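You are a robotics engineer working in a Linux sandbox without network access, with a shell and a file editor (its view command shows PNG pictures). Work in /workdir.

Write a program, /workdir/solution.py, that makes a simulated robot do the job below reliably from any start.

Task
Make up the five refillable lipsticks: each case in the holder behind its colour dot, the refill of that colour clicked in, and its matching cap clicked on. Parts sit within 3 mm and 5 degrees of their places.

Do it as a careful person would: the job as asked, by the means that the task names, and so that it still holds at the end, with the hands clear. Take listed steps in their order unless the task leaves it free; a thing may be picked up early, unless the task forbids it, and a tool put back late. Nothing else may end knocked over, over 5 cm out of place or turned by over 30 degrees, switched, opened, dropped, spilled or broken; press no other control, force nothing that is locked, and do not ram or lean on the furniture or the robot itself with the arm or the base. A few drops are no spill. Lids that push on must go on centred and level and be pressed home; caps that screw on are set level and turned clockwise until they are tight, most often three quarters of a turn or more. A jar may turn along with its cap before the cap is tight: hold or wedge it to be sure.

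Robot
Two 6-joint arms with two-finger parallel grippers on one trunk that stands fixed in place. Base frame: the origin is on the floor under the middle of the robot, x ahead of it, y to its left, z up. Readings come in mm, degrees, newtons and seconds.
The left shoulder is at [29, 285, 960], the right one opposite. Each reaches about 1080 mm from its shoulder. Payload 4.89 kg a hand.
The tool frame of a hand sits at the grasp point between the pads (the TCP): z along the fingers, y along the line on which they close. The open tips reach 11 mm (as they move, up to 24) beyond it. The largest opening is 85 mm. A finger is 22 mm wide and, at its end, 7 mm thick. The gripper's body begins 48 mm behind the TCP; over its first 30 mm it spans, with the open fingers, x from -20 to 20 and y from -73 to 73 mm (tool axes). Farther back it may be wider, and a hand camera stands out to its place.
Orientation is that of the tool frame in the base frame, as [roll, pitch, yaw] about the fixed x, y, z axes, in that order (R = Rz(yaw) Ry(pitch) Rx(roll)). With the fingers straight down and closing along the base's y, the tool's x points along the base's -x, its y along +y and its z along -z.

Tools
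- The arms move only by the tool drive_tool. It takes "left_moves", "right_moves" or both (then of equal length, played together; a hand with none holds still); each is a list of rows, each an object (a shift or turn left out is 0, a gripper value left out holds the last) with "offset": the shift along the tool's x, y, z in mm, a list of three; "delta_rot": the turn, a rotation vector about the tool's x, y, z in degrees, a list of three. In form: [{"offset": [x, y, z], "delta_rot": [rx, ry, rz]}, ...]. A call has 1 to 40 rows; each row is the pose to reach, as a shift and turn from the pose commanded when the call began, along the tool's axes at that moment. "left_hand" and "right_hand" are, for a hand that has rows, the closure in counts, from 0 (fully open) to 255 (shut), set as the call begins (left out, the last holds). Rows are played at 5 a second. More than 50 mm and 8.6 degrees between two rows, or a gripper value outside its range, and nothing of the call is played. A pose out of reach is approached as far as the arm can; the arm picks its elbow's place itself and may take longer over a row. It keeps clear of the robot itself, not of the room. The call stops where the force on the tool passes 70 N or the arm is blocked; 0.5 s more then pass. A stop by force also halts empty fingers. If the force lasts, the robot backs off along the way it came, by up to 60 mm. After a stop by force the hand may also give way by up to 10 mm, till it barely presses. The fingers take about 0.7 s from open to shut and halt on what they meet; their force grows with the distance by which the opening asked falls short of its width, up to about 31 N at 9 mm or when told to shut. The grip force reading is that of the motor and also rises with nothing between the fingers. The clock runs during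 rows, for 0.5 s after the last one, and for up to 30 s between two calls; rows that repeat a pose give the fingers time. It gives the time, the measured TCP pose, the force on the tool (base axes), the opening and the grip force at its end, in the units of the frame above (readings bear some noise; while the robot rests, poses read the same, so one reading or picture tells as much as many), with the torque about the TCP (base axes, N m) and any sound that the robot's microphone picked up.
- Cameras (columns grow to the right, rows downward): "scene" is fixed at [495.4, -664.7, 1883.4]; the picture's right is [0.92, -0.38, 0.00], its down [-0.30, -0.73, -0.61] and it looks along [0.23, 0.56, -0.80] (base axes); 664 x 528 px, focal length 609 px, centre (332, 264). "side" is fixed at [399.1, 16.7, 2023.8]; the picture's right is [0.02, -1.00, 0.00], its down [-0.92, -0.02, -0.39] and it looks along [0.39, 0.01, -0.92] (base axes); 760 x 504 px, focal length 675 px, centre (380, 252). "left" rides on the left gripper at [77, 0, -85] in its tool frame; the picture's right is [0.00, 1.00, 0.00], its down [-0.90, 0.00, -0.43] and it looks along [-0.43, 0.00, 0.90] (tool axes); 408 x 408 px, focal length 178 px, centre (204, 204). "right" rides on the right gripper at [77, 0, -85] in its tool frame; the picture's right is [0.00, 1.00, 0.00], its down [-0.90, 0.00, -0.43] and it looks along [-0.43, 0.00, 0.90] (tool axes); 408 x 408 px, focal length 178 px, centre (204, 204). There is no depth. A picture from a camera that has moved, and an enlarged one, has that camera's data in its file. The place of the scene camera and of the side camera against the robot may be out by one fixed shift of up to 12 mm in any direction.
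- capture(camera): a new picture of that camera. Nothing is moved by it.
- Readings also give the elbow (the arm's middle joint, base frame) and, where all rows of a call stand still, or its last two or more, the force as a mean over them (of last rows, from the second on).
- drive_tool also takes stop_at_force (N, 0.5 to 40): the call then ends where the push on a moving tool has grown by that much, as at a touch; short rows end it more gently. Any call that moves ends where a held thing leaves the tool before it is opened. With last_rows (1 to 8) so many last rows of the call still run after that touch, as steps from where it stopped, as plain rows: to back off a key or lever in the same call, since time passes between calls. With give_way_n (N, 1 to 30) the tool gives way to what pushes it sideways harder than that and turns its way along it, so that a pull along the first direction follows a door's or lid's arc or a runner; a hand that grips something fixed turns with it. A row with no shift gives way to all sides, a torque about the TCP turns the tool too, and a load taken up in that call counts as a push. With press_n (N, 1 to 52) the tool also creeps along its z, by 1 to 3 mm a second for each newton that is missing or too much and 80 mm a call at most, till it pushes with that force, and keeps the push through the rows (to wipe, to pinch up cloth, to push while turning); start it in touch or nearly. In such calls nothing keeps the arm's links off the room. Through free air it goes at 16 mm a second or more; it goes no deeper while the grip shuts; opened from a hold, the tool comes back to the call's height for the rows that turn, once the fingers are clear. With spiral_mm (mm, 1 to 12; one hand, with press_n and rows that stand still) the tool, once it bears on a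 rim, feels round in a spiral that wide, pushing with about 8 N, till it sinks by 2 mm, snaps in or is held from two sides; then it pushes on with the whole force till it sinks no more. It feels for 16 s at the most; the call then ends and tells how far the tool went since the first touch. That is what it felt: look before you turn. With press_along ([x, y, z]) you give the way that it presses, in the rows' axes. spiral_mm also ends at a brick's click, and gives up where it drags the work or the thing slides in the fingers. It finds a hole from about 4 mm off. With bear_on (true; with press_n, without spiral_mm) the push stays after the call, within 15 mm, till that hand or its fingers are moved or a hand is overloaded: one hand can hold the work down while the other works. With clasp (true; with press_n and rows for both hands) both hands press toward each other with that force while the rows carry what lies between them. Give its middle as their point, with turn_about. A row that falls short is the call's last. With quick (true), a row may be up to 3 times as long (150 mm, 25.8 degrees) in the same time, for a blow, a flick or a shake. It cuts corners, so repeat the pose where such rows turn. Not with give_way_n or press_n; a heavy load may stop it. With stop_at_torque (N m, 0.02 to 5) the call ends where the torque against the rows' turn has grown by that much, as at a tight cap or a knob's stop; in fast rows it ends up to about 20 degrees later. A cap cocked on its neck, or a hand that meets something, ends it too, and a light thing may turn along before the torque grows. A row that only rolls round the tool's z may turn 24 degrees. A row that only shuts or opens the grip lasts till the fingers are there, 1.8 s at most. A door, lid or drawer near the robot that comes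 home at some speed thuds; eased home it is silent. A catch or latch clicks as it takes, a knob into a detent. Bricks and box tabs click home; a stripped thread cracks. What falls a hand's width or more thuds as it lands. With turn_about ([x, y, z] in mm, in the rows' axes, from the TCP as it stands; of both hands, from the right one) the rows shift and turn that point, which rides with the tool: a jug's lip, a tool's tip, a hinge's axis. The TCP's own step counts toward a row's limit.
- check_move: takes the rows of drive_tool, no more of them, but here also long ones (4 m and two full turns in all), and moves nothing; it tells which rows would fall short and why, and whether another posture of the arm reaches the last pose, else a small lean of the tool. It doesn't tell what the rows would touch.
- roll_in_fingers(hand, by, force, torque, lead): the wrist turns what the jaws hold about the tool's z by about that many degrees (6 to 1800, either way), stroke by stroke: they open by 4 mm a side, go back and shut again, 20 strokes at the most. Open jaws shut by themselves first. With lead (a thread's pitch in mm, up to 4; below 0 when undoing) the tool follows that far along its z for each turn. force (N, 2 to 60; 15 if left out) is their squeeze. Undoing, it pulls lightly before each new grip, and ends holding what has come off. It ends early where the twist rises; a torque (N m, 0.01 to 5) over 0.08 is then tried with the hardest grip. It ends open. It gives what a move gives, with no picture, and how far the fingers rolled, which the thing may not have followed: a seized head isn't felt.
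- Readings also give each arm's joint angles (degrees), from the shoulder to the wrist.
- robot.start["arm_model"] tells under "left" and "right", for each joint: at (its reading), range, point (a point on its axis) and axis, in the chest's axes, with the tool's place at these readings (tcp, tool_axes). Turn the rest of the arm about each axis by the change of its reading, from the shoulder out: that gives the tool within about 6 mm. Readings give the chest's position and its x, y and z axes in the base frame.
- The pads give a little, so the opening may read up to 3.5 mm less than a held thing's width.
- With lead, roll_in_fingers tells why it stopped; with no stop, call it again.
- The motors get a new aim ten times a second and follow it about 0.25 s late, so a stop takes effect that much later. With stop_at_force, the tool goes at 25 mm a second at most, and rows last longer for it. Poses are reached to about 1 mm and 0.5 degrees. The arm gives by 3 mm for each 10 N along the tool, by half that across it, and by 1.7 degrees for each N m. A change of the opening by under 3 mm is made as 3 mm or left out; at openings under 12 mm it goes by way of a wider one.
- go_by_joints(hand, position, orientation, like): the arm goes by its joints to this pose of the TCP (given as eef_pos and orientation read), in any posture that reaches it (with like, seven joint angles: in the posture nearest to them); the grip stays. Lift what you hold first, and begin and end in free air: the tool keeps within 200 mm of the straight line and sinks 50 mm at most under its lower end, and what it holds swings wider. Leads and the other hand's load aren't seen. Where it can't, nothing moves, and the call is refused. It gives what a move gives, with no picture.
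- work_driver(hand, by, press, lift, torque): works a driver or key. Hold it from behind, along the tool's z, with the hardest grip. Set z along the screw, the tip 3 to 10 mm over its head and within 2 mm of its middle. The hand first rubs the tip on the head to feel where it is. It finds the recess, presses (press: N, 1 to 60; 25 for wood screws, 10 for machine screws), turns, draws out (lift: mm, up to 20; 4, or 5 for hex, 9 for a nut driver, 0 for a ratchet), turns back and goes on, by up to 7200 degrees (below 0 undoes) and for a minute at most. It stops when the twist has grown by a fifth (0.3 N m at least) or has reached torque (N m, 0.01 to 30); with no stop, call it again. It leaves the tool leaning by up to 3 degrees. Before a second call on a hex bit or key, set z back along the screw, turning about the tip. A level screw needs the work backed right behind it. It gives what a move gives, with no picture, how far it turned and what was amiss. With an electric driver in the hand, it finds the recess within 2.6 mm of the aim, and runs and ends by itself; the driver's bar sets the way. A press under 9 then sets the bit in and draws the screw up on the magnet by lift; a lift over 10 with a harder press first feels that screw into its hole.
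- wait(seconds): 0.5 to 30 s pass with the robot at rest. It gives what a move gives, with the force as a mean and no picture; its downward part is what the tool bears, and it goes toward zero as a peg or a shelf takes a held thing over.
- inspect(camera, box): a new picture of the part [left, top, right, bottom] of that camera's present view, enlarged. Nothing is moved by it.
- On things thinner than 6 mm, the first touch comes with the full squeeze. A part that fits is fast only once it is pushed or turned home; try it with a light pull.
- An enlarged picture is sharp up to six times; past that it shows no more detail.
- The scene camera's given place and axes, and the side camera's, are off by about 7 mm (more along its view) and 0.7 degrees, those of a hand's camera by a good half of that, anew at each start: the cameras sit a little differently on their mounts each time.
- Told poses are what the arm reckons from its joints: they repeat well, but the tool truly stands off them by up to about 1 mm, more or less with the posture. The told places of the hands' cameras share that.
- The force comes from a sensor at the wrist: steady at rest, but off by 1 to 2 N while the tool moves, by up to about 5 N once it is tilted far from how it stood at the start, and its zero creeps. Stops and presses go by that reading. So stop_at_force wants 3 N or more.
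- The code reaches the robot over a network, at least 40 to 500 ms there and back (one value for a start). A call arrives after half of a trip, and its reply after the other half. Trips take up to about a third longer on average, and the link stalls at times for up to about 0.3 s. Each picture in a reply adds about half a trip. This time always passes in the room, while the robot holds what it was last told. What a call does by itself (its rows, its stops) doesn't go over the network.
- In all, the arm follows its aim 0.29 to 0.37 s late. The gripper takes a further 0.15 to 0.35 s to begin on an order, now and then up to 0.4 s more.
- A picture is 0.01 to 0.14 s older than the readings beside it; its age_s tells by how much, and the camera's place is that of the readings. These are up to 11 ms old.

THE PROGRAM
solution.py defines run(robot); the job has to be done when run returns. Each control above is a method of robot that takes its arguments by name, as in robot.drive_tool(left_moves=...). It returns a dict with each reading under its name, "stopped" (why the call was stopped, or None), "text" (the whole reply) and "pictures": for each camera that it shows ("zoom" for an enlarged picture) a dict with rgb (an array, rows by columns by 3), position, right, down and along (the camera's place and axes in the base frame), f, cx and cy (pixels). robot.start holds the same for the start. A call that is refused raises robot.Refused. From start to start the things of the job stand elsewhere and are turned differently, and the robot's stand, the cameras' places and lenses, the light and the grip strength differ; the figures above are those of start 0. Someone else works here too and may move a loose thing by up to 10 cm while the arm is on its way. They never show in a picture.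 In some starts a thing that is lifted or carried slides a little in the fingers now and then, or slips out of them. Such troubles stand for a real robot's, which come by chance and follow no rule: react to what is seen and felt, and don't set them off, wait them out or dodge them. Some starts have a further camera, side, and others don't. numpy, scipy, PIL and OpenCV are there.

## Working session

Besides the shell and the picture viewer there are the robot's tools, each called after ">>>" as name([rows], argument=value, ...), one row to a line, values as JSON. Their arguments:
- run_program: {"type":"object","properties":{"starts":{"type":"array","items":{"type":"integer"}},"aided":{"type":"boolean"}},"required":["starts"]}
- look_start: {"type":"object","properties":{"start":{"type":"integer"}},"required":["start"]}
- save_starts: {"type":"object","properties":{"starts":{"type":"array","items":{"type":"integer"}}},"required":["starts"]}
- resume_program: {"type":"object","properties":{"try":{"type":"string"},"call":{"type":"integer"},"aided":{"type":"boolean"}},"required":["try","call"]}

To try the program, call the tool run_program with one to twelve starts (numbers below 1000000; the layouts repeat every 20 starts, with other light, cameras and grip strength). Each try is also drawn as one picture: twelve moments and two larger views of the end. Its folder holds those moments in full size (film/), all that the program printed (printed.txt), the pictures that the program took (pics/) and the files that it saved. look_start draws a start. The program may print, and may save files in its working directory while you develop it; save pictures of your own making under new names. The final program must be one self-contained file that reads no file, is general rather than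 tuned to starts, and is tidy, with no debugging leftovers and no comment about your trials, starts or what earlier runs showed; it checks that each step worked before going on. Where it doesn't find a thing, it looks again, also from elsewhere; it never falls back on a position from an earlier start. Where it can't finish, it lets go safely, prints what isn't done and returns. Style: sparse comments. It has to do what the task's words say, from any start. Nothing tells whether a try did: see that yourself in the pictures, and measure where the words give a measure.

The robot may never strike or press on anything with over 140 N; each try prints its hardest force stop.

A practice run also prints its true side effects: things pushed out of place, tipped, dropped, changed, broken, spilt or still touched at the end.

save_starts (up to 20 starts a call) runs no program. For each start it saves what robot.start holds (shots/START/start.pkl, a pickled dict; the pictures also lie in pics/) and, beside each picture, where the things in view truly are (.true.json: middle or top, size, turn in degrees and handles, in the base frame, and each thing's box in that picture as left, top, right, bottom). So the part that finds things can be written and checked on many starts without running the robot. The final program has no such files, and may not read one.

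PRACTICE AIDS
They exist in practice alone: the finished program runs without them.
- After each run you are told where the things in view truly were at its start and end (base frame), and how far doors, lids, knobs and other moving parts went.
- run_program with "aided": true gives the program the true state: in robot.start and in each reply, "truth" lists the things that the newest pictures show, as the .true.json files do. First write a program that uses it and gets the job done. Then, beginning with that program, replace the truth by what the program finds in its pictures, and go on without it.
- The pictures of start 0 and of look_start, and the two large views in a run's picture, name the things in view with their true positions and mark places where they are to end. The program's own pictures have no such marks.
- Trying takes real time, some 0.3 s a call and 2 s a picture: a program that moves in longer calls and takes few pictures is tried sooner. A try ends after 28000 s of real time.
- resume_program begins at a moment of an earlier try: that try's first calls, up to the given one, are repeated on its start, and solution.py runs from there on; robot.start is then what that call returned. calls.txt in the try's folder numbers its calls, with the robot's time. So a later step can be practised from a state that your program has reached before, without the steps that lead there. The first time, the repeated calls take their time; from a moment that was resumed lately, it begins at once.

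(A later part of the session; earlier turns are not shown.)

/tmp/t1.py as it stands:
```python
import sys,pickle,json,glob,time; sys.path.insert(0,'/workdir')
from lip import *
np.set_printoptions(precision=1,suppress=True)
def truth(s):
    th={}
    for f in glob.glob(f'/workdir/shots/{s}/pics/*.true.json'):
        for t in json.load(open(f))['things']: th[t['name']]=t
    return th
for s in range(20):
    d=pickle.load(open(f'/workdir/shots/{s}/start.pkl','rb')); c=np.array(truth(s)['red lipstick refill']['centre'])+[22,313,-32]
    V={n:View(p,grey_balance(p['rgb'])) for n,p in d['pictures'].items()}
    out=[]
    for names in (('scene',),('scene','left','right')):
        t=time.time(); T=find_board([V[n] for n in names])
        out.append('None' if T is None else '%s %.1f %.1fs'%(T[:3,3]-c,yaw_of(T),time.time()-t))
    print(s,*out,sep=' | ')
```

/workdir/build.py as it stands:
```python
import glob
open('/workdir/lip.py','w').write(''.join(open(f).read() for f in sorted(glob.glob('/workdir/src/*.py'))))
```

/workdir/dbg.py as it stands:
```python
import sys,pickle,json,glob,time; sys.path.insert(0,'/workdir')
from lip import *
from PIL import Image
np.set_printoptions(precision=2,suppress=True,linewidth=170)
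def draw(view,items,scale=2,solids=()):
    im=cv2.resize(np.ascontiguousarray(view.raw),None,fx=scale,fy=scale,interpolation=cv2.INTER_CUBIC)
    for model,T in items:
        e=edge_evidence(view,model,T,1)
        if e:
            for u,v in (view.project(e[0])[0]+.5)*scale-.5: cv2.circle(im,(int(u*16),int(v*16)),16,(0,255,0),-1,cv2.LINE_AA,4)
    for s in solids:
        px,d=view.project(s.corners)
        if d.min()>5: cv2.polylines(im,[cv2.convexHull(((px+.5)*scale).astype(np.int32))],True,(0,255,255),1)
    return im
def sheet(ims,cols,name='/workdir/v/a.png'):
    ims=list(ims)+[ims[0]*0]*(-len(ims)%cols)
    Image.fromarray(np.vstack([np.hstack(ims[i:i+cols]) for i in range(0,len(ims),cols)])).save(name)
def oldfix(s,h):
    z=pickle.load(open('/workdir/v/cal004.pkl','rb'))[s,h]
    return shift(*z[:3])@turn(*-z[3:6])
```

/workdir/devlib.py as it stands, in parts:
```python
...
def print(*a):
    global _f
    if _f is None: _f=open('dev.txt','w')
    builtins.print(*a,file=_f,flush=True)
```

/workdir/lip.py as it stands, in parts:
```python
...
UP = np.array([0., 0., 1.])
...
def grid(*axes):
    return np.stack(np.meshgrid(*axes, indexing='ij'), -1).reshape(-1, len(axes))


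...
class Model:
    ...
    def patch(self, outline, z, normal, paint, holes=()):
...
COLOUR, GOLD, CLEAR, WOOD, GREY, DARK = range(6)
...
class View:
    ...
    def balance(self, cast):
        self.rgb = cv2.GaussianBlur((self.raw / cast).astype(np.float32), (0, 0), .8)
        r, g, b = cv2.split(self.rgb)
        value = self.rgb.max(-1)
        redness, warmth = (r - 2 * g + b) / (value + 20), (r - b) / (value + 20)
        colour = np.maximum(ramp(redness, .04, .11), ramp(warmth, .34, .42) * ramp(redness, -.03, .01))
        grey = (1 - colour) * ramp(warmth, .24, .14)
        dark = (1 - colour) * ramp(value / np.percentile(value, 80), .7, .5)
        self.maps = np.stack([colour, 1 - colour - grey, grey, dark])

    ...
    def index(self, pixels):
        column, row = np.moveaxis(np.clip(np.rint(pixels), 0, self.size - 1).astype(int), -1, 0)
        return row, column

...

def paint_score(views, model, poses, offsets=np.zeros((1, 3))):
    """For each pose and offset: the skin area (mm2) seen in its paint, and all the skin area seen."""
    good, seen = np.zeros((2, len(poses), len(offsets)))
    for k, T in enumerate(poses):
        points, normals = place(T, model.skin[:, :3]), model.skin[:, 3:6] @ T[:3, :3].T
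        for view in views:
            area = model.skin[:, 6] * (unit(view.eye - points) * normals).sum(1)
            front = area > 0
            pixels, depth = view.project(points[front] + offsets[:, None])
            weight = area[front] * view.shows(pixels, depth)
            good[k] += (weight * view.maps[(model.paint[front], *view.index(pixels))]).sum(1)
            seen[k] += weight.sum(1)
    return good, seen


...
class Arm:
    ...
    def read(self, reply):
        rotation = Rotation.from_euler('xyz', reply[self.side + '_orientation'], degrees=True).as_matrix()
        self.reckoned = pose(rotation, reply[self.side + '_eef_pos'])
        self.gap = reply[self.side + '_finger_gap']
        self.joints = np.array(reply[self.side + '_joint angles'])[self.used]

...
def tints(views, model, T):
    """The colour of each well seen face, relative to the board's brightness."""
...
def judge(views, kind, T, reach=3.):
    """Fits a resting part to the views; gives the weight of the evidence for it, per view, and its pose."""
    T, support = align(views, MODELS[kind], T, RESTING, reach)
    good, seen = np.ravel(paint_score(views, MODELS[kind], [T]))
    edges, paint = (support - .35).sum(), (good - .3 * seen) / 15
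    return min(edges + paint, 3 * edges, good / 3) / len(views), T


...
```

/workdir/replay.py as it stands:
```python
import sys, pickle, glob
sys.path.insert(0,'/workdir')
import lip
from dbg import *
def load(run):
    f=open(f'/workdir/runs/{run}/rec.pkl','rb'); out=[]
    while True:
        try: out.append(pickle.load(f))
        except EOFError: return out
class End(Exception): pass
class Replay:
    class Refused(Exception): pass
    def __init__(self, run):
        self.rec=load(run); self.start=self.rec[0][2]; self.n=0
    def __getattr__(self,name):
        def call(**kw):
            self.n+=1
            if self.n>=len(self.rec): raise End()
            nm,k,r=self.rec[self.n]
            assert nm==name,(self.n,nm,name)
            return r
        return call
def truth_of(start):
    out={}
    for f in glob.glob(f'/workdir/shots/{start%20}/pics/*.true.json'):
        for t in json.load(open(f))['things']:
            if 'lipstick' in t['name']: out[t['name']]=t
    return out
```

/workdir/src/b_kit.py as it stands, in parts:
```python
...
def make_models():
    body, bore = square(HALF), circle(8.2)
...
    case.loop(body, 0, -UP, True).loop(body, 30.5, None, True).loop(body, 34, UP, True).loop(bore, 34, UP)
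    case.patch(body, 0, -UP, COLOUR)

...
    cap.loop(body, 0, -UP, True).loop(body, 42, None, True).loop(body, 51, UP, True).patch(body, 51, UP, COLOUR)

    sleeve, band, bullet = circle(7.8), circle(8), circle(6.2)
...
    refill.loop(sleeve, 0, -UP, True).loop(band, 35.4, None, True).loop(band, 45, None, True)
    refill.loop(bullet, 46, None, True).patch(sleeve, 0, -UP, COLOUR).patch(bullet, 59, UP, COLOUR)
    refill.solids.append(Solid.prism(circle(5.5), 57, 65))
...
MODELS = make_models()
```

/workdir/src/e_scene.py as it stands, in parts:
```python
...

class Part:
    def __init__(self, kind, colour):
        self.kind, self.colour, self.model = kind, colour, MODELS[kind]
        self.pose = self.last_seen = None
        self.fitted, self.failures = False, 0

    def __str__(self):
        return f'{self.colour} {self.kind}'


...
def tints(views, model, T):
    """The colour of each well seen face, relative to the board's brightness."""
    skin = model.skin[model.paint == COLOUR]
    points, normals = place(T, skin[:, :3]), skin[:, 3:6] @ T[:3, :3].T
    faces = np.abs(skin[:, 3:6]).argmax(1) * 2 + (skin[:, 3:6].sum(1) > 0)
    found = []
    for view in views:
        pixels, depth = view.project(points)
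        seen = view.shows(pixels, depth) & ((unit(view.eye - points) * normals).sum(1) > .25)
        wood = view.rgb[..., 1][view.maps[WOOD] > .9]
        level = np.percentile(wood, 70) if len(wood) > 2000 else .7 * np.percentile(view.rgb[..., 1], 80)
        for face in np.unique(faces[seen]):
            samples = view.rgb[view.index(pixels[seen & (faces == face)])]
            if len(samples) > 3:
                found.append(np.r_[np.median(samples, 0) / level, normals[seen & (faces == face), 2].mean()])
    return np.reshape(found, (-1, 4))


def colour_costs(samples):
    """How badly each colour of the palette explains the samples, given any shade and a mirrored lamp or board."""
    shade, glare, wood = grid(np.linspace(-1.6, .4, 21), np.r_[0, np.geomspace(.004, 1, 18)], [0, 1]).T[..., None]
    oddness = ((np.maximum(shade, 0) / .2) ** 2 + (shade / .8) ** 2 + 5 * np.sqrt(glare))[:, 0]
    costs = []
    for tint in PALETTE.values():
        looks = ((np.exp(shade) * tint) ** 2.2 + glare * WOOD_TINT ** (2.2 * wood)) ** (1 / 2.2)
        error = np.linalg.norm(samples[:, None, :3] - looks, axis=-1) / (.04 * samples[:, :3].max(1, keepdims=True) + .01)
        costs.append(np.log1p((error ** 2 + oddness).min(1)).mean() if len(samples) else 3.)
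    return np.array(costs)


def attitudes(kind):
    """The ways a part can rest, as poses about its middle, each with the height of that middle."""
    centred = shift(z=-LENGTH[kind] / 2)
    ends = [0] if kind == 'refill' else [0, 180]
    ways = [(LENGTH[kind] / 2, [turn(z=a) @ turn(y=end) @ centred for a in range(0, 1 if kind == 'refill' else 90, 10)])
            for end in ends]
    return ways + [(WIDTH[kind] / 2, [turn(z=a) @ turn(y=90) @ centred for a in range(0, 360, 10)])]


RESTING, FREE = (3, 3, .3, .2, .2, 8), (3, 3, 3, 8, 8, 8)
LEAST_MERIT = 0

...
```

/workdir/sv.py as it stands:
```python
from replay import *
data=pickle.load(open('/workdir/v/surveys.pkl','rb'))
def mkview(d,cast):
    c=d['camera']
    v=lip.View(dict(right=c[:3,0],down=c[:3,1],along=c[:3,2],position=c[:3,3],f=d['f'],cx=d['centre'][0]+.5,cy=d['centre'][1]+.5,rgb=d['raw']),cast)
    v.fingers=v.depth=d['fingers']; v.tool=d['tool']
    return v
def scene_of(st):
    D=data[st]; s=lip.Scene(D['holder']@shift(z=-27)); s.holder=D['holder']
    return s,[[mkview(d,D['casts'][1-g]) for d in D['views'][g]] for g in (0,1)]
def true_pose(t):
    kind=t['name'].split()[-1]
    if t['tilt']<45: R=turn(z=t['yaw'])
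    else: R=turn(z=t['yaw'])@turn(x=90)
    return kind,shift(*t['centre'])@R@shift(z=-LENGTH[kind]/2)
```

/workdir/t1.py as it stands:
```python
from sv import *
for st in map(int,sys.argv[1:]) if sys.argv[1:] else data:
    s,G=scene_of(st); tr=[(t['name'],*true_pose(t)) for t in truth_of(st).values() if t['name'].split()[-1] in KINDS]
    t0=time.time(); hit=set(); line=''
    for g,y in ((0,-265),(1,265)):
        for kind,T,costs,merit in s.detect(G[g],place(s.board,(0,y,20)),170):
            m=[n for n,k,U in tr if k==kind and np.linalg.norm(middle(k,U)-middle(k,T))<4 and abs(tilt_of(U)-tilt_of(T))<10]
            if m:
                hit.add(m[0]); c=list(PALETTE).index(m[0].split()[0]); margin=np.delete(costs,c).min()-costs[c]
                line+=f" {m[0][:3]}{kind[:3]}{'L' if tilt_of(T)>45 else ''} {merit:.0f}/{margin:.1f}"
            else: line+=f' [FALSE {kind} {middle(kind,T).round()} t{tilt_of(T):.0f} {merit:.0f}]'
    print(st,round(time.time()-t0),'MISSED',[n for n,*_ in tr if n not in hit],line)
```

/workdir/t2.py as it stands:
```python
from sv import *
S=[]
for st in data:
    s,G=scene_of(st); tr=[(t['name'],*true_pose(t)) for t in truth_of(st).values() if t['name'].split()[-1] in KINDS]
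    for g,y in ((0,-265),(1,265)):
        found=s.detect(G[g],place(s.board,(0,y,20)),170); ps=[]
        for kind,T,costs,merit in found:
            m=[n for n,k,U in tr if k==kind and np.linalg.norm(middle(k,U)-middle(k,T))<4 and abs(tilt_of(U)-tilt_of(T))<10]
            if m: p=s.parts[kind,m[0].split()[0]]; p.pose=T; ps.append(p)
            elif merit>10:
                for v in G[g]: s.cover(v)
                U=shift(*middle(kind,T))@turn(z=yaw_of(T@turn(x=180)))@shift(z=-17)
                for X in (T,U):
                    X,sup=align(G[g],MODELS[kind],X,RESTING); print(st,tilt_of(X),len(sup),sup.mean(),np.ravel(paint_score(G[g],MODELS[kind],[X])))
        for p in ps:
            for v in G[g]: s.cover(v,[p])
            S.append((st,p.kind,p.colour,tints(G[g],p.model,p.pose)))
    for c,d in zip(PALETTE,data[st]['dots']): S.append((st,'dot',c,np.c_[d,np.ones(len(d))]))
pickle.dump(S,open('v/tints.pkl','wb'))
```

View /workdir/v/a.png

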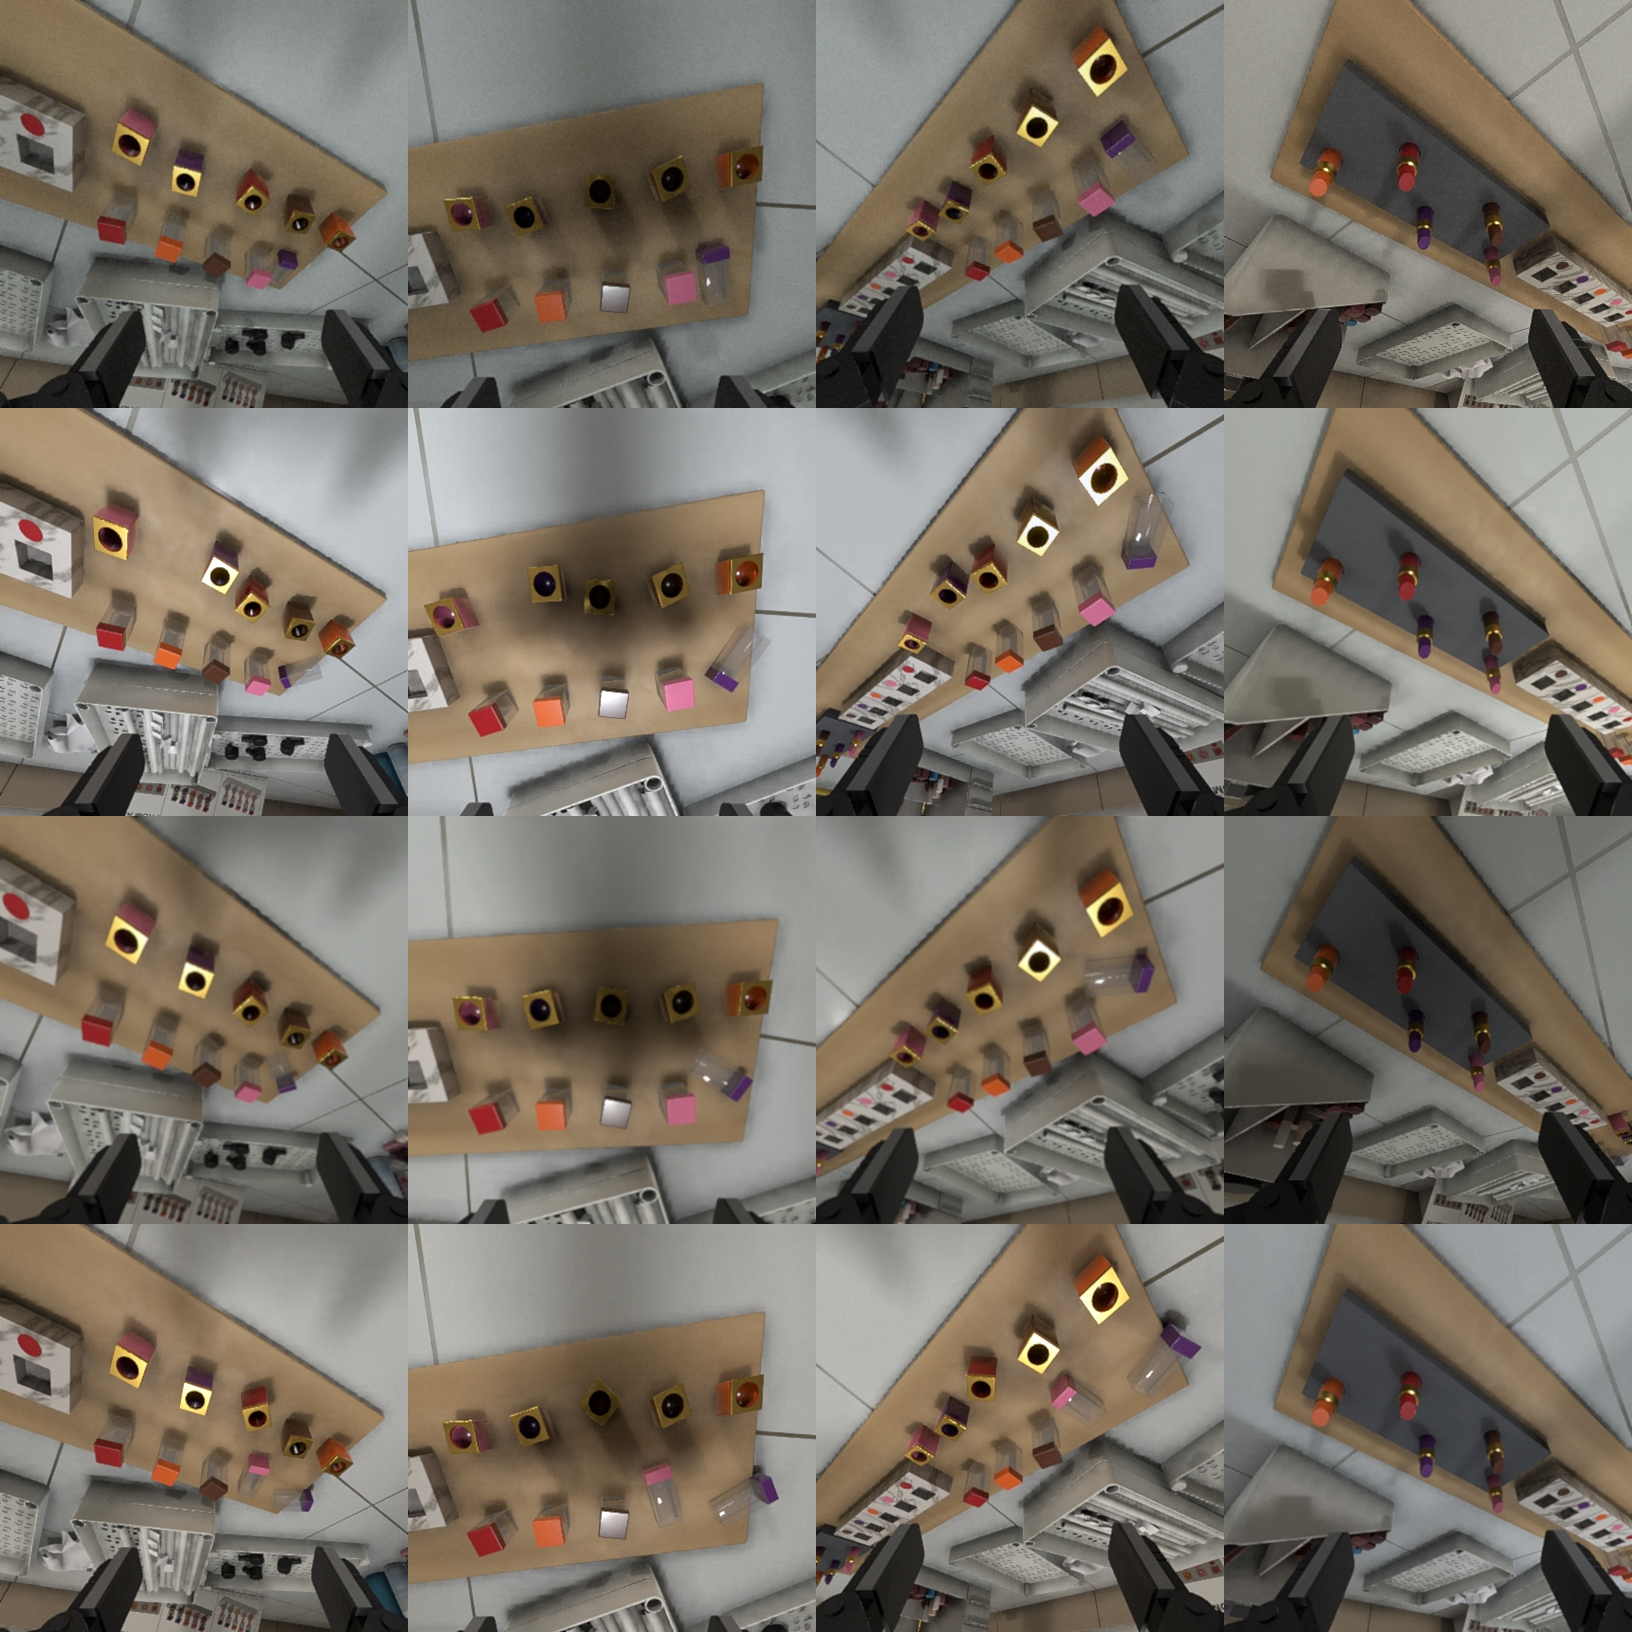

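```bash
cd /workdir && rm -f v/a.png && grep -n "range(6)\|range(4)" src/* && python3 - <<'E'
import re,glob
for f in glob.glob('src/*.py'):
    s=open(f).read()
    s=re.sub(r"COLOUR, (GOLD, CLEAR, )?WOOD, GREY, DARK = range\(\d\)","COLOUR, PLAIN, WOOD, GREY, DARK = range(5)",s)
    s=s.replace("[colour, 1 - colour - grey","[colour, 1 - colour, 1 - colour - grey")
    s=s.replace("    case.patch(body, 0, -UP, COLOUR)\n","    case.patch(body, 0, -UP, COLOUR).patch(body, 34, UP, PLAIN, [bore])\n")
    s=s.replace('''def paint_score(views, model, poses, offsets=np.zeros((1, 3))):''','''def paint_score(views, model, poses, offsets=np.zeros((1, 3)), only=None):''')
    s=s.replace("            front = area > 0\n","            front = (area > 0) & (only is None or model.paint == only)\n")
    s=s.replace("""    edges, paint = (support - .35).sum(), (good - .3 * seen) / 15
    return min(edges + paint, 3 * edges, good / 3) / len(views), T""","""    coloured = paint_score(views, MODELS[kind], [T], only=COLOUR)[0].item()
    edges, paint = (support - .35).sum(), (good - .4 * seen) / 15
    return min(edges + paint, 3 * edges, coloured / 2) / len(views), T""")
    open(f,'w').write(s)
E
grep -n "prism(" src/b_kit.py; python3 build.py; python3 t1.py
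```

```text
src/a_base.py:163:COLOUR, GOLD, CLEAR, WOOD, GREY, DARK = range(6)
13:    case = Model(4.5).prism(body, 0, 30.5, COLOUR).prism(body, 30.5, 34)
17:    cap = Model(4.5).prism(body, 0, 42).prism(body, 42, 51, COLOUR)
21:    refill = Model(4.5).prism(sleeve, 0, 35.4, COLOUR).prism(band, 35.4, 45).prism(bullet, 46, 57, COLOUR)
24:    refill.solids.append(Solid.prism(circle(5.5), 57, 65))
26:    holder = Model(4).prism(HOLDER_OUTLINE, -HOLDER_HEIGHT, 0)
34:    board = Model(16).prism(BOARD_OUTLINE, -BOARD_THICKNESS, 0).prism(RACK_OUTLINE, 0, RACK_HEIGHT)
10 5 MISSED []  oraref 37/0.9 pinref 35/0.9 redref 29/0.8 purref 28/2.1 broref 20/0.9 [FALSE cap [ 736. -212.  770.] t90 0] [FALSE cap [ 687. -438.  784.] t0 0] redcas 69/-0.3 redcap 68/0.8 brocap 65/0.7 purcap 64/1.8 oracas 64/1.2 pincas 63/-0.8 purcas 57/-0.8 brocas 55/0.7 pincapL 34/0.8 oracapL 31/0.8
120 5 MISSED []  oraref 39/1.0 pinref 38/0.8 redref 32/1.1 purref 30/2.0 broref 25/0.8 [FALSE cap [ 679. -188.  770.] t90 0] [FALSE cap [ 636. -386.  784.] t0 0] [FALSE cap [ 697. -161.  784.] t0 0] pincas 66/-0.3 oracas 63/1.2 purcas 58/0.5 oracap 58/1.3 redcas 53/-0.4 pincap 53/1.2 redcap 52/0.9 brocas 48/0.7 purcapL 45/1.8 brocap 43/0.7 [FALSE cap [647.  76. 784.] t0 0]
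123 5 MISSED []  pinref 36/0.8 oraref 38/0.9 redref 31/0.9 purref 31/2.0 broref 24/0.9 [FALSE cap [ 666. -173.  770.] t90 0] [FALSE cap [ 698. -157.  770.] t90 0] redcap 70/1.2 oracap 68/1.2 pincas 68/-0.4 pincap 66/0.7 oracas 63/1.0 purcas 62/-0.7 redcas 58/-0.2 brocas 56/0.7 brocap 50/0.7 purcapL 40/1.4
126 5 MISSED []  oraref 38/1.1 pinref 39/0.9 redref 31/1.2 purref 30/2.2 broref 24/1.1 [FALSE cap [ 638. -269.  771.] t90 0] pincas 66/-0.2 oracap 57/1.1 oracas 58/1.2 purcas 56/-0.4 redcap 53/1.0 pincap 50/0.7 redcas 49/-0.5 brocas 43/0.7 brocap 36/0.7 purcapL 24/2.0 [FALSE cap [698. 185. 785.] t0 0]
129 5 MISSED []  oraref 37/1.0 pinref 34/0.8 redref 31/1.1 purref 26/2.2 broref 22/0.8 [FALSE cap [ 718. -174.  771.] t90 0] [FALSE cap [ 749. -166.  771.] t90 0] purcas 65/-0.1 pincas 65/-0.3 oracas 65/1.2 redcas 62/-0.1 oracap 62/1.3 redcap 61/0.9 pincapL 51/0.5 brocas 50/0.6 brocap 45/0.7 purcapL 33/2.1 [FALSE cap [692.  78. 785.] t0 0]
134 5 MISSED []  oraref 41/1.0 pinref 38/1.0 redref 34/1.1 purref 29/2.2 broref 25/0.8 [FALSE cap [ 717. -223.  771.] t90 0] [FALSE cap [ 748. -220.  771.] t90 0] oracas 70/1.4 pincas 69/-0.6 oracap 69/1.4 redcap 66/0.9 redcas 65/-0.3 purcas 62/-0.5 brocap 62/0.8 purcap 61/2.0 brocas 54/0.6 pincapL 29/1.1
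135 5 MISSED []  oraref 44/1.0 pinref 41/0.6 redref 36/1.0 purref 33/2.4 broref 24/1.3 [FALSE cap [ 666. -125.  770.] t90 0] [FALSE cap [ 698. -106.  770.] t90 0] pincas 66/-0.5 oracas 64/0.9 pincap 62/0.7 purcas 60/-1.0 redcas 57/-0.4 oracapL 54/1.1 brocas 50/0.6 brocap 49/0.8 redcapL 44/1.0 purcapL 40/1.4
137 5 MISSED []  oraref 40/1.1 pinref 36/0.7 redref 32/1.1 purref 31/2.2 broref 24/1.1 [FALSE cap [ 687. -270.  773.] t90 0] pincas 78/-0.2 oracas 66/1.1 redcap 64/1.1 oracap 64/1.2 purcas 62/-0.0 redcas 61/-0.3 pincap 57/0.6 purcap 56/1.9 brocas 56/0.7 brocapL 26/0.7
139 5 MISSED []  pinref 36/0.6 oraref 35/0.6 redref 27/0.9 purref 27/1.8 broref 21/1.1 [FALSE cap [ 537. -259.  786.] t180 0] redcap 79/1.0 oracap 77/1.1 pincas 75/-1.1 purcas 68/-1.3 purcapL 70/0.8 oracas 68/0.7 redcas 68/-0.9 brocas 60/0.6 brocap 56/0.8 pincapL 48/0.2 [FALSE cap [599. 184. 772.] t90 0]
```

```bash
cd /workdir && python3 t2.py && python3 - <<'E'
from sv import *
S=pickle.load(open('v/tints.pkl','rb'))
for k in ('case','cap','refill','dot'):
  for up in (0,1):
    for c in PALETTE:
        x=np.vstack([s[3] for s in S if s[1]==k and s[2]==c]); x=x[(x[:,3]>.5)==up]
        if len(x) and (k=='case' or (k=='cap' and up)): print(k,up,c,np.median(x[:,:3],0))
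PAL={'red': ((1.25, .3, .33), (.7, .38, .24)), 'pink': ((1.6, .85, 1.09), (.78, .44, .42)),
           'orange': ((1.65, .73, .36), (.92, .45, .22)), 'purple': ((.66, .35, .76), (.45, .3, .29)),
           'brown': ((.68, .42, .31), (.58, .42, .26))}
def costs(samples,sg=.035,sh=.35,gl=4,glside=25):
    side,shade,glare=grid(np.linspace(0,1.2,9),np.linspace(-1.2,.4,17),np.r_[0,np.geomspace(.004,1,14)]).T[...,None]
    out=[]
    up=samples[:,3:]>.5
    odd=(shade.T/sh)**2+np.where(up,gl*np.sqrt(glare.T)+4*side.T,glside*np.sqrt(glare.T))
    for top,flank in PAL.values():
        looks=((np.exp(shade)*np.power(top,1-side)*np.power(flank,side))**2.2+glare)**(1/2.2)
        err=np.linalg.norm(samples[:,None,:3]-looks,axis=-1)/(sg*samples[:,:3].max(1,keepdims=True)+.005)
        out.append(np.log1p((err**2+odd).min(1)).mean())
    return np.array(out)
for kw in ({},dict(sg=.025),dict(sh=.5),dict(sh=.5,sg=.025),dict(glside=12,sh=.5,sg=.025)):
    M={}
    for st,k,c,x in S:
        co=costs(x,**kw); i=list(PALETTE).index(c); M.setdefault((k,c),[]).append(np.delete(co,i).min()-co[i])
    print(kw,' '.join(f'{k[:3]}{c[:3]} {min(v):.1f}' for (k,c),v in sorted(M.items())))
E
```

```text
case 0 red [0.66 0.34 0.23]
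case 0 pink [0.77 0.45 0.42]
case 0 orange [0.84 0.44 0.21]
case 0 purple [0.42 0.28 0.26]
case 0 brown [0.57 0.41 0.25]
cap 1 red [1.17 0.31 0.33]
cap 1 pink [1.54 0.83 1.05]
cap 1 orange [1.57 0.72 0.37]
cap 1 purple [0.66 0.35 0.75]
cap 1 brown [0.66 0.42 0.32]
{} capbro 0.5 capora 1.0 cappin 1.5 cappur 2.2 capred 1.5 casbro 0.4 casora 0.6 caspin 0.4 caspur 1.0 casred 0.6 dotbro 0.7 dotora 1.1 dotpin 1.3 dotpur 2.6 dotred 1.3 refbro 0.3 refora 0.1 refpin 0.2 refpur 1.9 refred 1.1
{'sg': 0.025} capbro 0.4 capora 1.2 cappin 1.5 cappur 2.3 capred 1.6 casbro 0.4 casora 0.8 caspin 0.4 caspur 0.8 casred 0.6 dotbro 0.6 dotora 1.3 dotpin 1.6 dotpur 2.9 dotred 1.5 refbro 0.4 refora 0.3 refpin 0.5 refpur 2.1 refred 1.4
{'sh': 0.5} capbro 0.4 capora 1.0 cappin 1.5 cappur 2.2 capred 1.5 casbro 0.4 casora 0.7 caspin 0.4 caspur 0.8 casred 0.6 dotbro 0.7 dotora 1.1 dotpin 1.4 dotpur 2.7 dotred 1.3 refbro 0.4 refora 0.2 refpin 0.5 refpur 2.0 refred 1.4
{'sh': 0.5, 'sg': 0.025} capbro 0.4 capora 1.2 cappin 1.5 cappur 2.2 capred 1.6 casbro 0.4 casora 0.9 caspin 0.4 caspur 0.6 casred 0.6 dotbro 0.6 dotora 1.4 dotpin 1.6 dotpur 3.0 dotred 1.5 refbro 0.4 refora 0.4 refpin 0.7 refpur 2.3 refred 1.6
{'glside': 12, 'sh': 0.5, 'sg': 0.025} capbro 0.3 capora 1.3 cappin 1.2 cappur 2.0 capred 1.6 casbro 0.3 casora 1.0 caspin 0.3 caspur 0.5 casred 0.5 dotbro 0.6 dotora 1.4 dotpin 1.6 dotpur 3.0 dotred 1.5 refbro 0.4 refora 0.5 refpin 0.8 refpur 2.3 refred 1.6
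```

```bash
cd /workdir && python3 - <<'E'
s=open('src/e_scene.py').read()
a=s.index('PALETTE'); b=s.index('class Part')
s=s[:a]+"""# Each colour as it looks from above, and on a side that mirrors the board; 1 is the board's green.
PALETTE = {'red': ((1.25, .3, .33), (.7, .38, .24)), 'pink': ((1.6, .85, 1.09), (.78, .44, .42)),
           'orange': ((1.65, .73, .36), (.92, .45, .22)), 'purple': ((.66, .35, .76), (.45, .3, .29)),
           'brown': ((.68, .42, .31), (.58, .42, .26))}


"""+s[b:]
a=s.index('def colour_costs'); b=s.index('def attitudes')
s=s[:a]+'''def colour_costs(samples):
    """How badly each colour of the palette explains the samples, given any shade and glare."""
    side, shade, glare = grid(np.linspace(0, 1.2, 9), np.linspace(-1.2, .4, 17), np.r_[0, np.geomspace(.004, 1, 14)]).T[..., None]
    rgb, upward = samples[:, :3], samples[:, 3:] > .5
    oddness = 4 * shade.T ** 2 + np.where(upward, 4 * np.sqrt(glare.T) + 4 * side.T, 25 * np.sqrt(glare.T))
    costs = []
    for top, flank in PALETTE.values():
        looks = ((np.exp(shade) * np.power(top, 1 - side) * np.power(flank, side)) ** 2.2 + glare) ** (1 / 2.2)
        error = np.linalg.norm(rgb[:, None] - looks, axis=-1) / (.025 * rgb.max(1, keepdims=True) + .005)
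        costs.append(np.log1p((error ** 2 + oddness).min(1)).mean() if len(samples) else 2.)
    return np.array(costs)


'''+s[b:]
s=s.replace("LEAST_MERIT = 0","LEAST_MERIT = 9")
s=s.replace("The colour of each well seen face, relative to the board's brightness.","The colour of each well seen face, relative to the board's brightness, and how far that face looks up.")
open('src/e_scene.py','w').write(s)
E
python3 build.py; cat runs/005_start1/solution.py | tail -60; cut -c1-230 runs/005_start1/printed.txt | head -70; grep -ho '"name": "[^"]*"' shots/*/pics/*.true.json | sort | uniq -c | grep -v "refill\|cap\"\|case\""
```

```text
import sys; sys.path.insert(0,'/workdir')
from devlib import *
def run(robot):
    D=Dev(robot)
    def fine(h,p,R):
        D.go(h,p,R,hold=2)
        for i in range(2): D.go(h,p,R,hold=1,tag='  fine')
    def press(h,n,rows=5,**kw):
        D.r=robot.drive_tool(**{h+'_moves':[{}]*rows},press_n=n,**kw); D.say(h,'press %s'%kw)
    def held(h,tag): D.zoom(h,D.pose(h)[0]-[0,0,35],50,tag)
    Z=769
    h='left'
    D.go(h,[717,307,870],down(-12),hand=140)
    fine(h,[718,307,Z+21+24],down(-12))
    D.grip(h,255); held(h,'case')
    D.go(h,[718,307,880]); 
    pk=np.array([757-18.27+24.35-.25,40.23+92])
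    D.go(h,[*pk,880],down(0.17))
    fine(h,[*pk,Z+27+4+45],down(0.17)); held(h,'case')
    D.go(h,[*pk,Z+40],down(0.17),stop_at_force=6,tag='insert'); print(D.r['text'])
    press(h,10); held(h,'case')
    D.grip(h,150)
    D.go(h,[*pk,900]); D.zoom(h,[*pk,810],40,'case in')
    D.go(h,[700,330,920],down(0))
    h='right'
    D.go(h,[735,-273,900],down(0),hand=160)
    fine(h,[734,-274,Z+36+24],down(0))
    D.grip(h,255); held(h,'refill')
    D.go(h,[734,-274,920]); held(h,'refill')
    D.zoom(h,D.pose(h)[0]-[0,0,25],90,'refill whole')
    pk=np.array([757-20.32+24.35+.1,40-1.08+92])
    D.go(h,[*pk,920],down(0))
    fine(h,[*pk,820+60],down(0)); held(h,'refill')
    D.go(h,[*pk,Z+60],down(0),stop_at_force=5,tag='insert'); print(D.r['text'])
    held(h,'refill')
    for n in (5,10,15,20,25): press(h,n)
    print(D.r['text'])
    held(h,'refill')
    D.grip(h,160)
    D.go(h,[*pk,920]); D.zoom(h,[*pk,820],40,'refill in')
    D.go(h,[700,-200,920],down(0))
    h='left'
    D.go(h,[797,199,900],down(10),hand=140)
    fine(h,[798,199,Z+28+24],down(10))
    D.grip(h,255); held(h,'cap')
    D.go(h,[798,199,940]); held(h,'cap')
    pk=np.array([757-18.27+24.35-.25,40.23+92])
    D.go(h,[*pk,940],down(0.17))
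    fine(h,[*pk,860+52],down(0.17)); held(h,'cap')
    D.go(h,[*pk,Z+60],down(0.17),stop_at_force=5,tag='insert'); print(D.r['text'])
    held(h,'cap')
    for n in (5,10,15,20,25): press(h,n)
    held(h,'cap')
    D.grip(h,140)
    D.go(h,[*pk,930]); 
    D.go(h,[pk[0]-50,pk[1],900],down(0,30)); D.zoom(h,[*pk,830],55,'done')
    D.save()
      8 "name": "eye pencil"
      4 "name": "lipstick holder"
     28 "name": "lipstick kit board"
     20 "name": "side hook"
```

```bash
cd /workdir && ls runs/005_start1 runs/009_start0; cat runs/005_start1/printed.txt | head -5; cut -c1-200 runs/005_start1/dev.txt 2>/dev/null | head -60; python3 - <<'E'
import pickle,json,glob
L=pickle.load(open('runs/005_start1/log.pkl','rb'))
print(type(L),len(L)); 
for f in glob.glob('shots/*/pics/*.true.json'):
    for t in json.load(open(f))['things']:
        if t['name']=='lipstick holder': print(f,t)
E
grep -h "press\|insert" runs/009_start0/dev.txt | cut -c1-220 | head -30
```

```text
runs/005_start1:
calls.txt
dev.txt
film
film.png
log.pkl
pics
printed.txt
solution.py

runs/009_start0:
calls.txt
dev.txt
film
film.png
log.pkl
pics
printed.txt
solution.py
 t 2.3 left [716.9, 307.0, 869.9] [180.0, 0.0, 168.0] F [-0.4, 0.3, -0.1] M [-0.06, -0.06, -0.01] gap 38.8 0.2 stop None {}
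 t 4.1 left [718.1, 307.6, 813.8] [180.0, 0.0, 168.0] F [-0.2, -0.1, 0.5] M [0.02, -0.02, 0.01] gap 38.8 0.1 stop None {}
  fine t 5.6 left [718.7, 306.7, 813.7] [180.0, 0.0, 168.0] F [0.0, -0.5, 0.2] M [0.07, 0.0, 0.0] gap 38.8 0.2 stop None {}
  fine t 7.0 left [717.1, 307.1, 814.9] [180.0, 0.0, 168.0] F [0.0, -0.4, 0.3] M [0.05, 0.0, -0.01] gap 38.8 0.1 stop None {}
grip 255 t 9.6 left [717.1, 307.1, 815.0] [180.0, 0.0, 168.0] F [0.0, -0.2, 0.4] M [0.06, -0.02, 0.0] gap 22.8 36.4 stop None {}
 t 11.8 left [718.5, 306.4, 879.6] [180.0, -0.1, 168.0] F [0.0, -0.2, -0.6] M [0.03, -0.02, 0.0] gap 22.8 36.8 stop None {}
 t 14.1 left [762.8, 132.5, 880.3] [-180.0, 0.1, 179.9] F [-0.3, 0.2, -0.1] M [-0.02, -0.04, 0.01] gap 22.8 37.0 stop None {}
 t 15.7 left [762.5, 132.6, 845.0] [-180.0, 0.1, -179.5] F [0.1, 0.2, 0.6] M [-0.03, 0.02, -0.01] gap 22.8 36.9 stop None {}
  fine t 17.2 left [763.1, 131.7, 845.1] [180.0, 0.1, -180.0] F [0.0, 0.1, -0.2] M [0.0, 0.0, 0.02] gap 22.8 36.2 stop None {}
  fine t 18.6 left [762.7, 132.6, 845.2] [180.0, 0.1, -180.0] F [-0.2, -0.1, -0.1] M [0.03, -0.03, 0.02] gap 22.8 37.2 stop None {}
insert t 21.2 left [762.5, 132.5, 827.0] [-180.0, 0.1, -179.6] F [0.2, -0.5, 1.9] M [0.05, 0.0, 0.0] gap 22.8 36.9 stop stopped in row 1 (left hand): the force on the tool changed by as much as was as
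t: 21.2
left_eef_pos: [762.5, 132.5, 827.0]
left_orientation: [-180.0, 0.1, -179.6]
left_contact_force: [0.2, -0.5, 1.9]
left_moment: [0.05, 0.0, 0.0]
left_finger_gap: 22.8
left_grasp_force: 36.9
left_joint angles: [12.1, 45.5, 0.0, 73.3, 118.9, 90.0, 12.5]
left_elbow: [355.0, 350.1, 1258.2]
right_eef_pos: [599.8, -231.4, 1077.1]
right_orientation: [180.0, 0.0, -180.0]
right_contact_force: [-0.6, 0.5, -1.3]
right_moment: [-0.1, -0.1, -0.03]
right_finger_gap: 85.1
right_grasp_force: 0.0
right_joint angles: [5.7, 9.3, 0.0, 89.5, 98.8, 90.0, 5.7]
right_elbow: [128.1, -405.8, 1379.1]
left joints allow a turn about the tool's z of: [180.0, -160.0]
chest position: [0.0, -0.1, 959.9]
chest axes: [[1.0, 0.0, 0.0], [0.0, 1.0, 0.0], [0.0, 0.0, 1.0]]
stopped in row 1 (left hand): the force on the tool changed by as much as was asked; the commanded pose now lies on the row's line, as far along as the tool got
press {} t 23.2 left [762.9, 132.2, 826.9] [179.9, 0.1, -179.6] F [-2.2, 0.6, 10.0] M [0.05, 0.09, -0.02] gap 22.8 37.1 stop None {}
grip 150 t 26.6 left [762.9, 132.2, 827.0] [-180.0, 0.0, -179.6] F [0.0, -0.3, 0.3] M [0.03, -0.02, 0.0] gap 35.3 0.0 stop None {}
 t 28.3 left [762.8, 132.3, 895.4] [-180.0, 0.1, -179.6] F [0.2, -0.5, -0.5] M [0.05, 0.03, 0.0] gap 35.3 0.0 stop None {}
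 t 31.4 left [700.4, 329.5, 920.3] [180.0, -0.5, 179.9] F [0.2, -0.3, -0.4] M [0.03, 0.0, 0.02] gap 35.3 0.0 stop None {}
 t 33.9 right [734.8, -272.5, 899.9] [-179.9, -0.3, -180.0] F [-1.1, 0.0, -0.7] M [-0.03, -0.15, -0.02] gap 31.5 0.2 stop None {}
 t 35.7 right [734.4, -274.3, 829.4] [179.8, 0.2, 180.0] F [-0.8, 0.2, 0.0] M [-0.03, -0.09, -0.01] gap 31.5 0.0 stop None {}
  fine t 37.1 right [734.4, -274.2, 828.6] [179.8, 0.2, 180.0] F [-0.6, -0.2, -0.4] M [0.02, -0.08, -0.01] gap 31.5 0.2 stop None {}
  fine t 38.6 right [734.1, -273.7, 829.1] [-179.9, -0.2, 180.0] F [0.3, 0.6, -0.2] M [-0.09, 0.06, -0.02] gap 31.9 0.1 stop None {}
grip 255 t 41.2 right [734.1, -273.9, 829.1] [-179.7, -0.1, 180.0] F [0.4, 0.8, 0.0] M [-0.11, 0.05, -0.01] gap 16.0 37.0 stop None {}
 t 43.6 right [733.9, -274.1, 920.1] [-179.7, -0.1, 180.0] F [-0.7, 0.3, -1.5] M [-0.05, -0.09, -0.04] gap 16.0 36.3 stop None {}
 t 48.1 right [761.0, 130.9, 919.3] [179.9, 0.0, -180.0] F [0.1, -0.2, -0.6] M [0.01, 0.02, -0.01] gap 16.0 36.9 stop None {}
 t 49.7 right [760.9, 130.7, 880.9] [179.9, 0.0, -180.0] F [-0.3, 0.1, 0.0] M [0.0, -0.04, 0.0] gap 16.0 37.3 stop None {}
  fine t 51.1 right [760.9, 130.7, 879.6] [179.9, 0.0, -180.0] F [-0.2, -0.1, -0.2] M [0.02, -0.03, 0.0] gap 16.0 36.7 stop None {}
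  fine t 52.6 right [761.8, 131.2, 879.6] [-179.7, -0.1, 180.0] F [-0.7, -0.4, 0.1] M [0.05, -0.1, 0.0] gap 16.0 36.7 stop None {}
insert t 55.5 right [761.6, 130.9, 854.2] [-179.7, 0.0, 180.0] F [-1.2, 0.3, 0.9] M [-0.03, -0.18, -0.01] gap 16.0 36.1 stop stopped in row 2 (right hand): the force on the tool changed by as much as 
t: 55.5
left_eef_pos: [700.2, 329.5, 920.3]
left_orientation: [179.9, -0.5, 179.9]
left_contact_force: [-0.1, -0.4, -0.3]
left_moment: [0.03, -0.01, -0.02]
left_finger_gap: 35.3
left_grasp_force: 0.0
left_joint angles: [-3.9, 25.9, 0.0, 91.3, 116.7, 90.1, -4.0]
left_elbow: [245.9, 426.0, 1341.8]
right_eef_pos: [761.6, 130.9, 854.2]
right_orientation: [-179.7, 0.0, 180.0]
right_contact_force: [-1.2, 0.3, 0.9]
right_moment: [-0.03, -0.18, -0.01]
<class 'list'> 17
shots/2/pics/000_side.true.json {'name': 'lipstick holder', 'centre': [806.0, -10.0, 782.0], 'size': [236.0, 60.0, 27.0], 'yaw': -90.0, 'tilt': 0, 'foot_top_z': [769.0, 796.0], 'box': [307, 250, 407, 294]}
shots/2/pics/000_scene.true.json {'name': 'lipstick holder', 'centre': [806.0, -10.0, 782.0], 'size': [236.0, 60.0, 27.0], 'yaw': -90.0, 'tilt': 0, 'foot_top_z': [769.0, 796.0], 'box': [324, 291, 402, 381]}
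shots/2/pics/000_right.true.json {'name': 'lipstick holder', 'centre': [806.0, -10.0, 782.0], 'size': [236.0, 60.0, 27.0], 'yaw': -90.0, 'tilt': 0, 'foot_top_z': [769.0, 796.0], 'box': [372, 295, 408, 318]}
shots/2/pics/000_left.true.json {'name': 'lipstick holder', 'centre': [806.0, -10.0, 782.0], 'size': [236.0, 60.0, 27.0], 'yaw': -90.0, 'tilt': 0, 'foot_top_z': [769.0, 796.0], 'box': [34, 246, 140, 271]}
```

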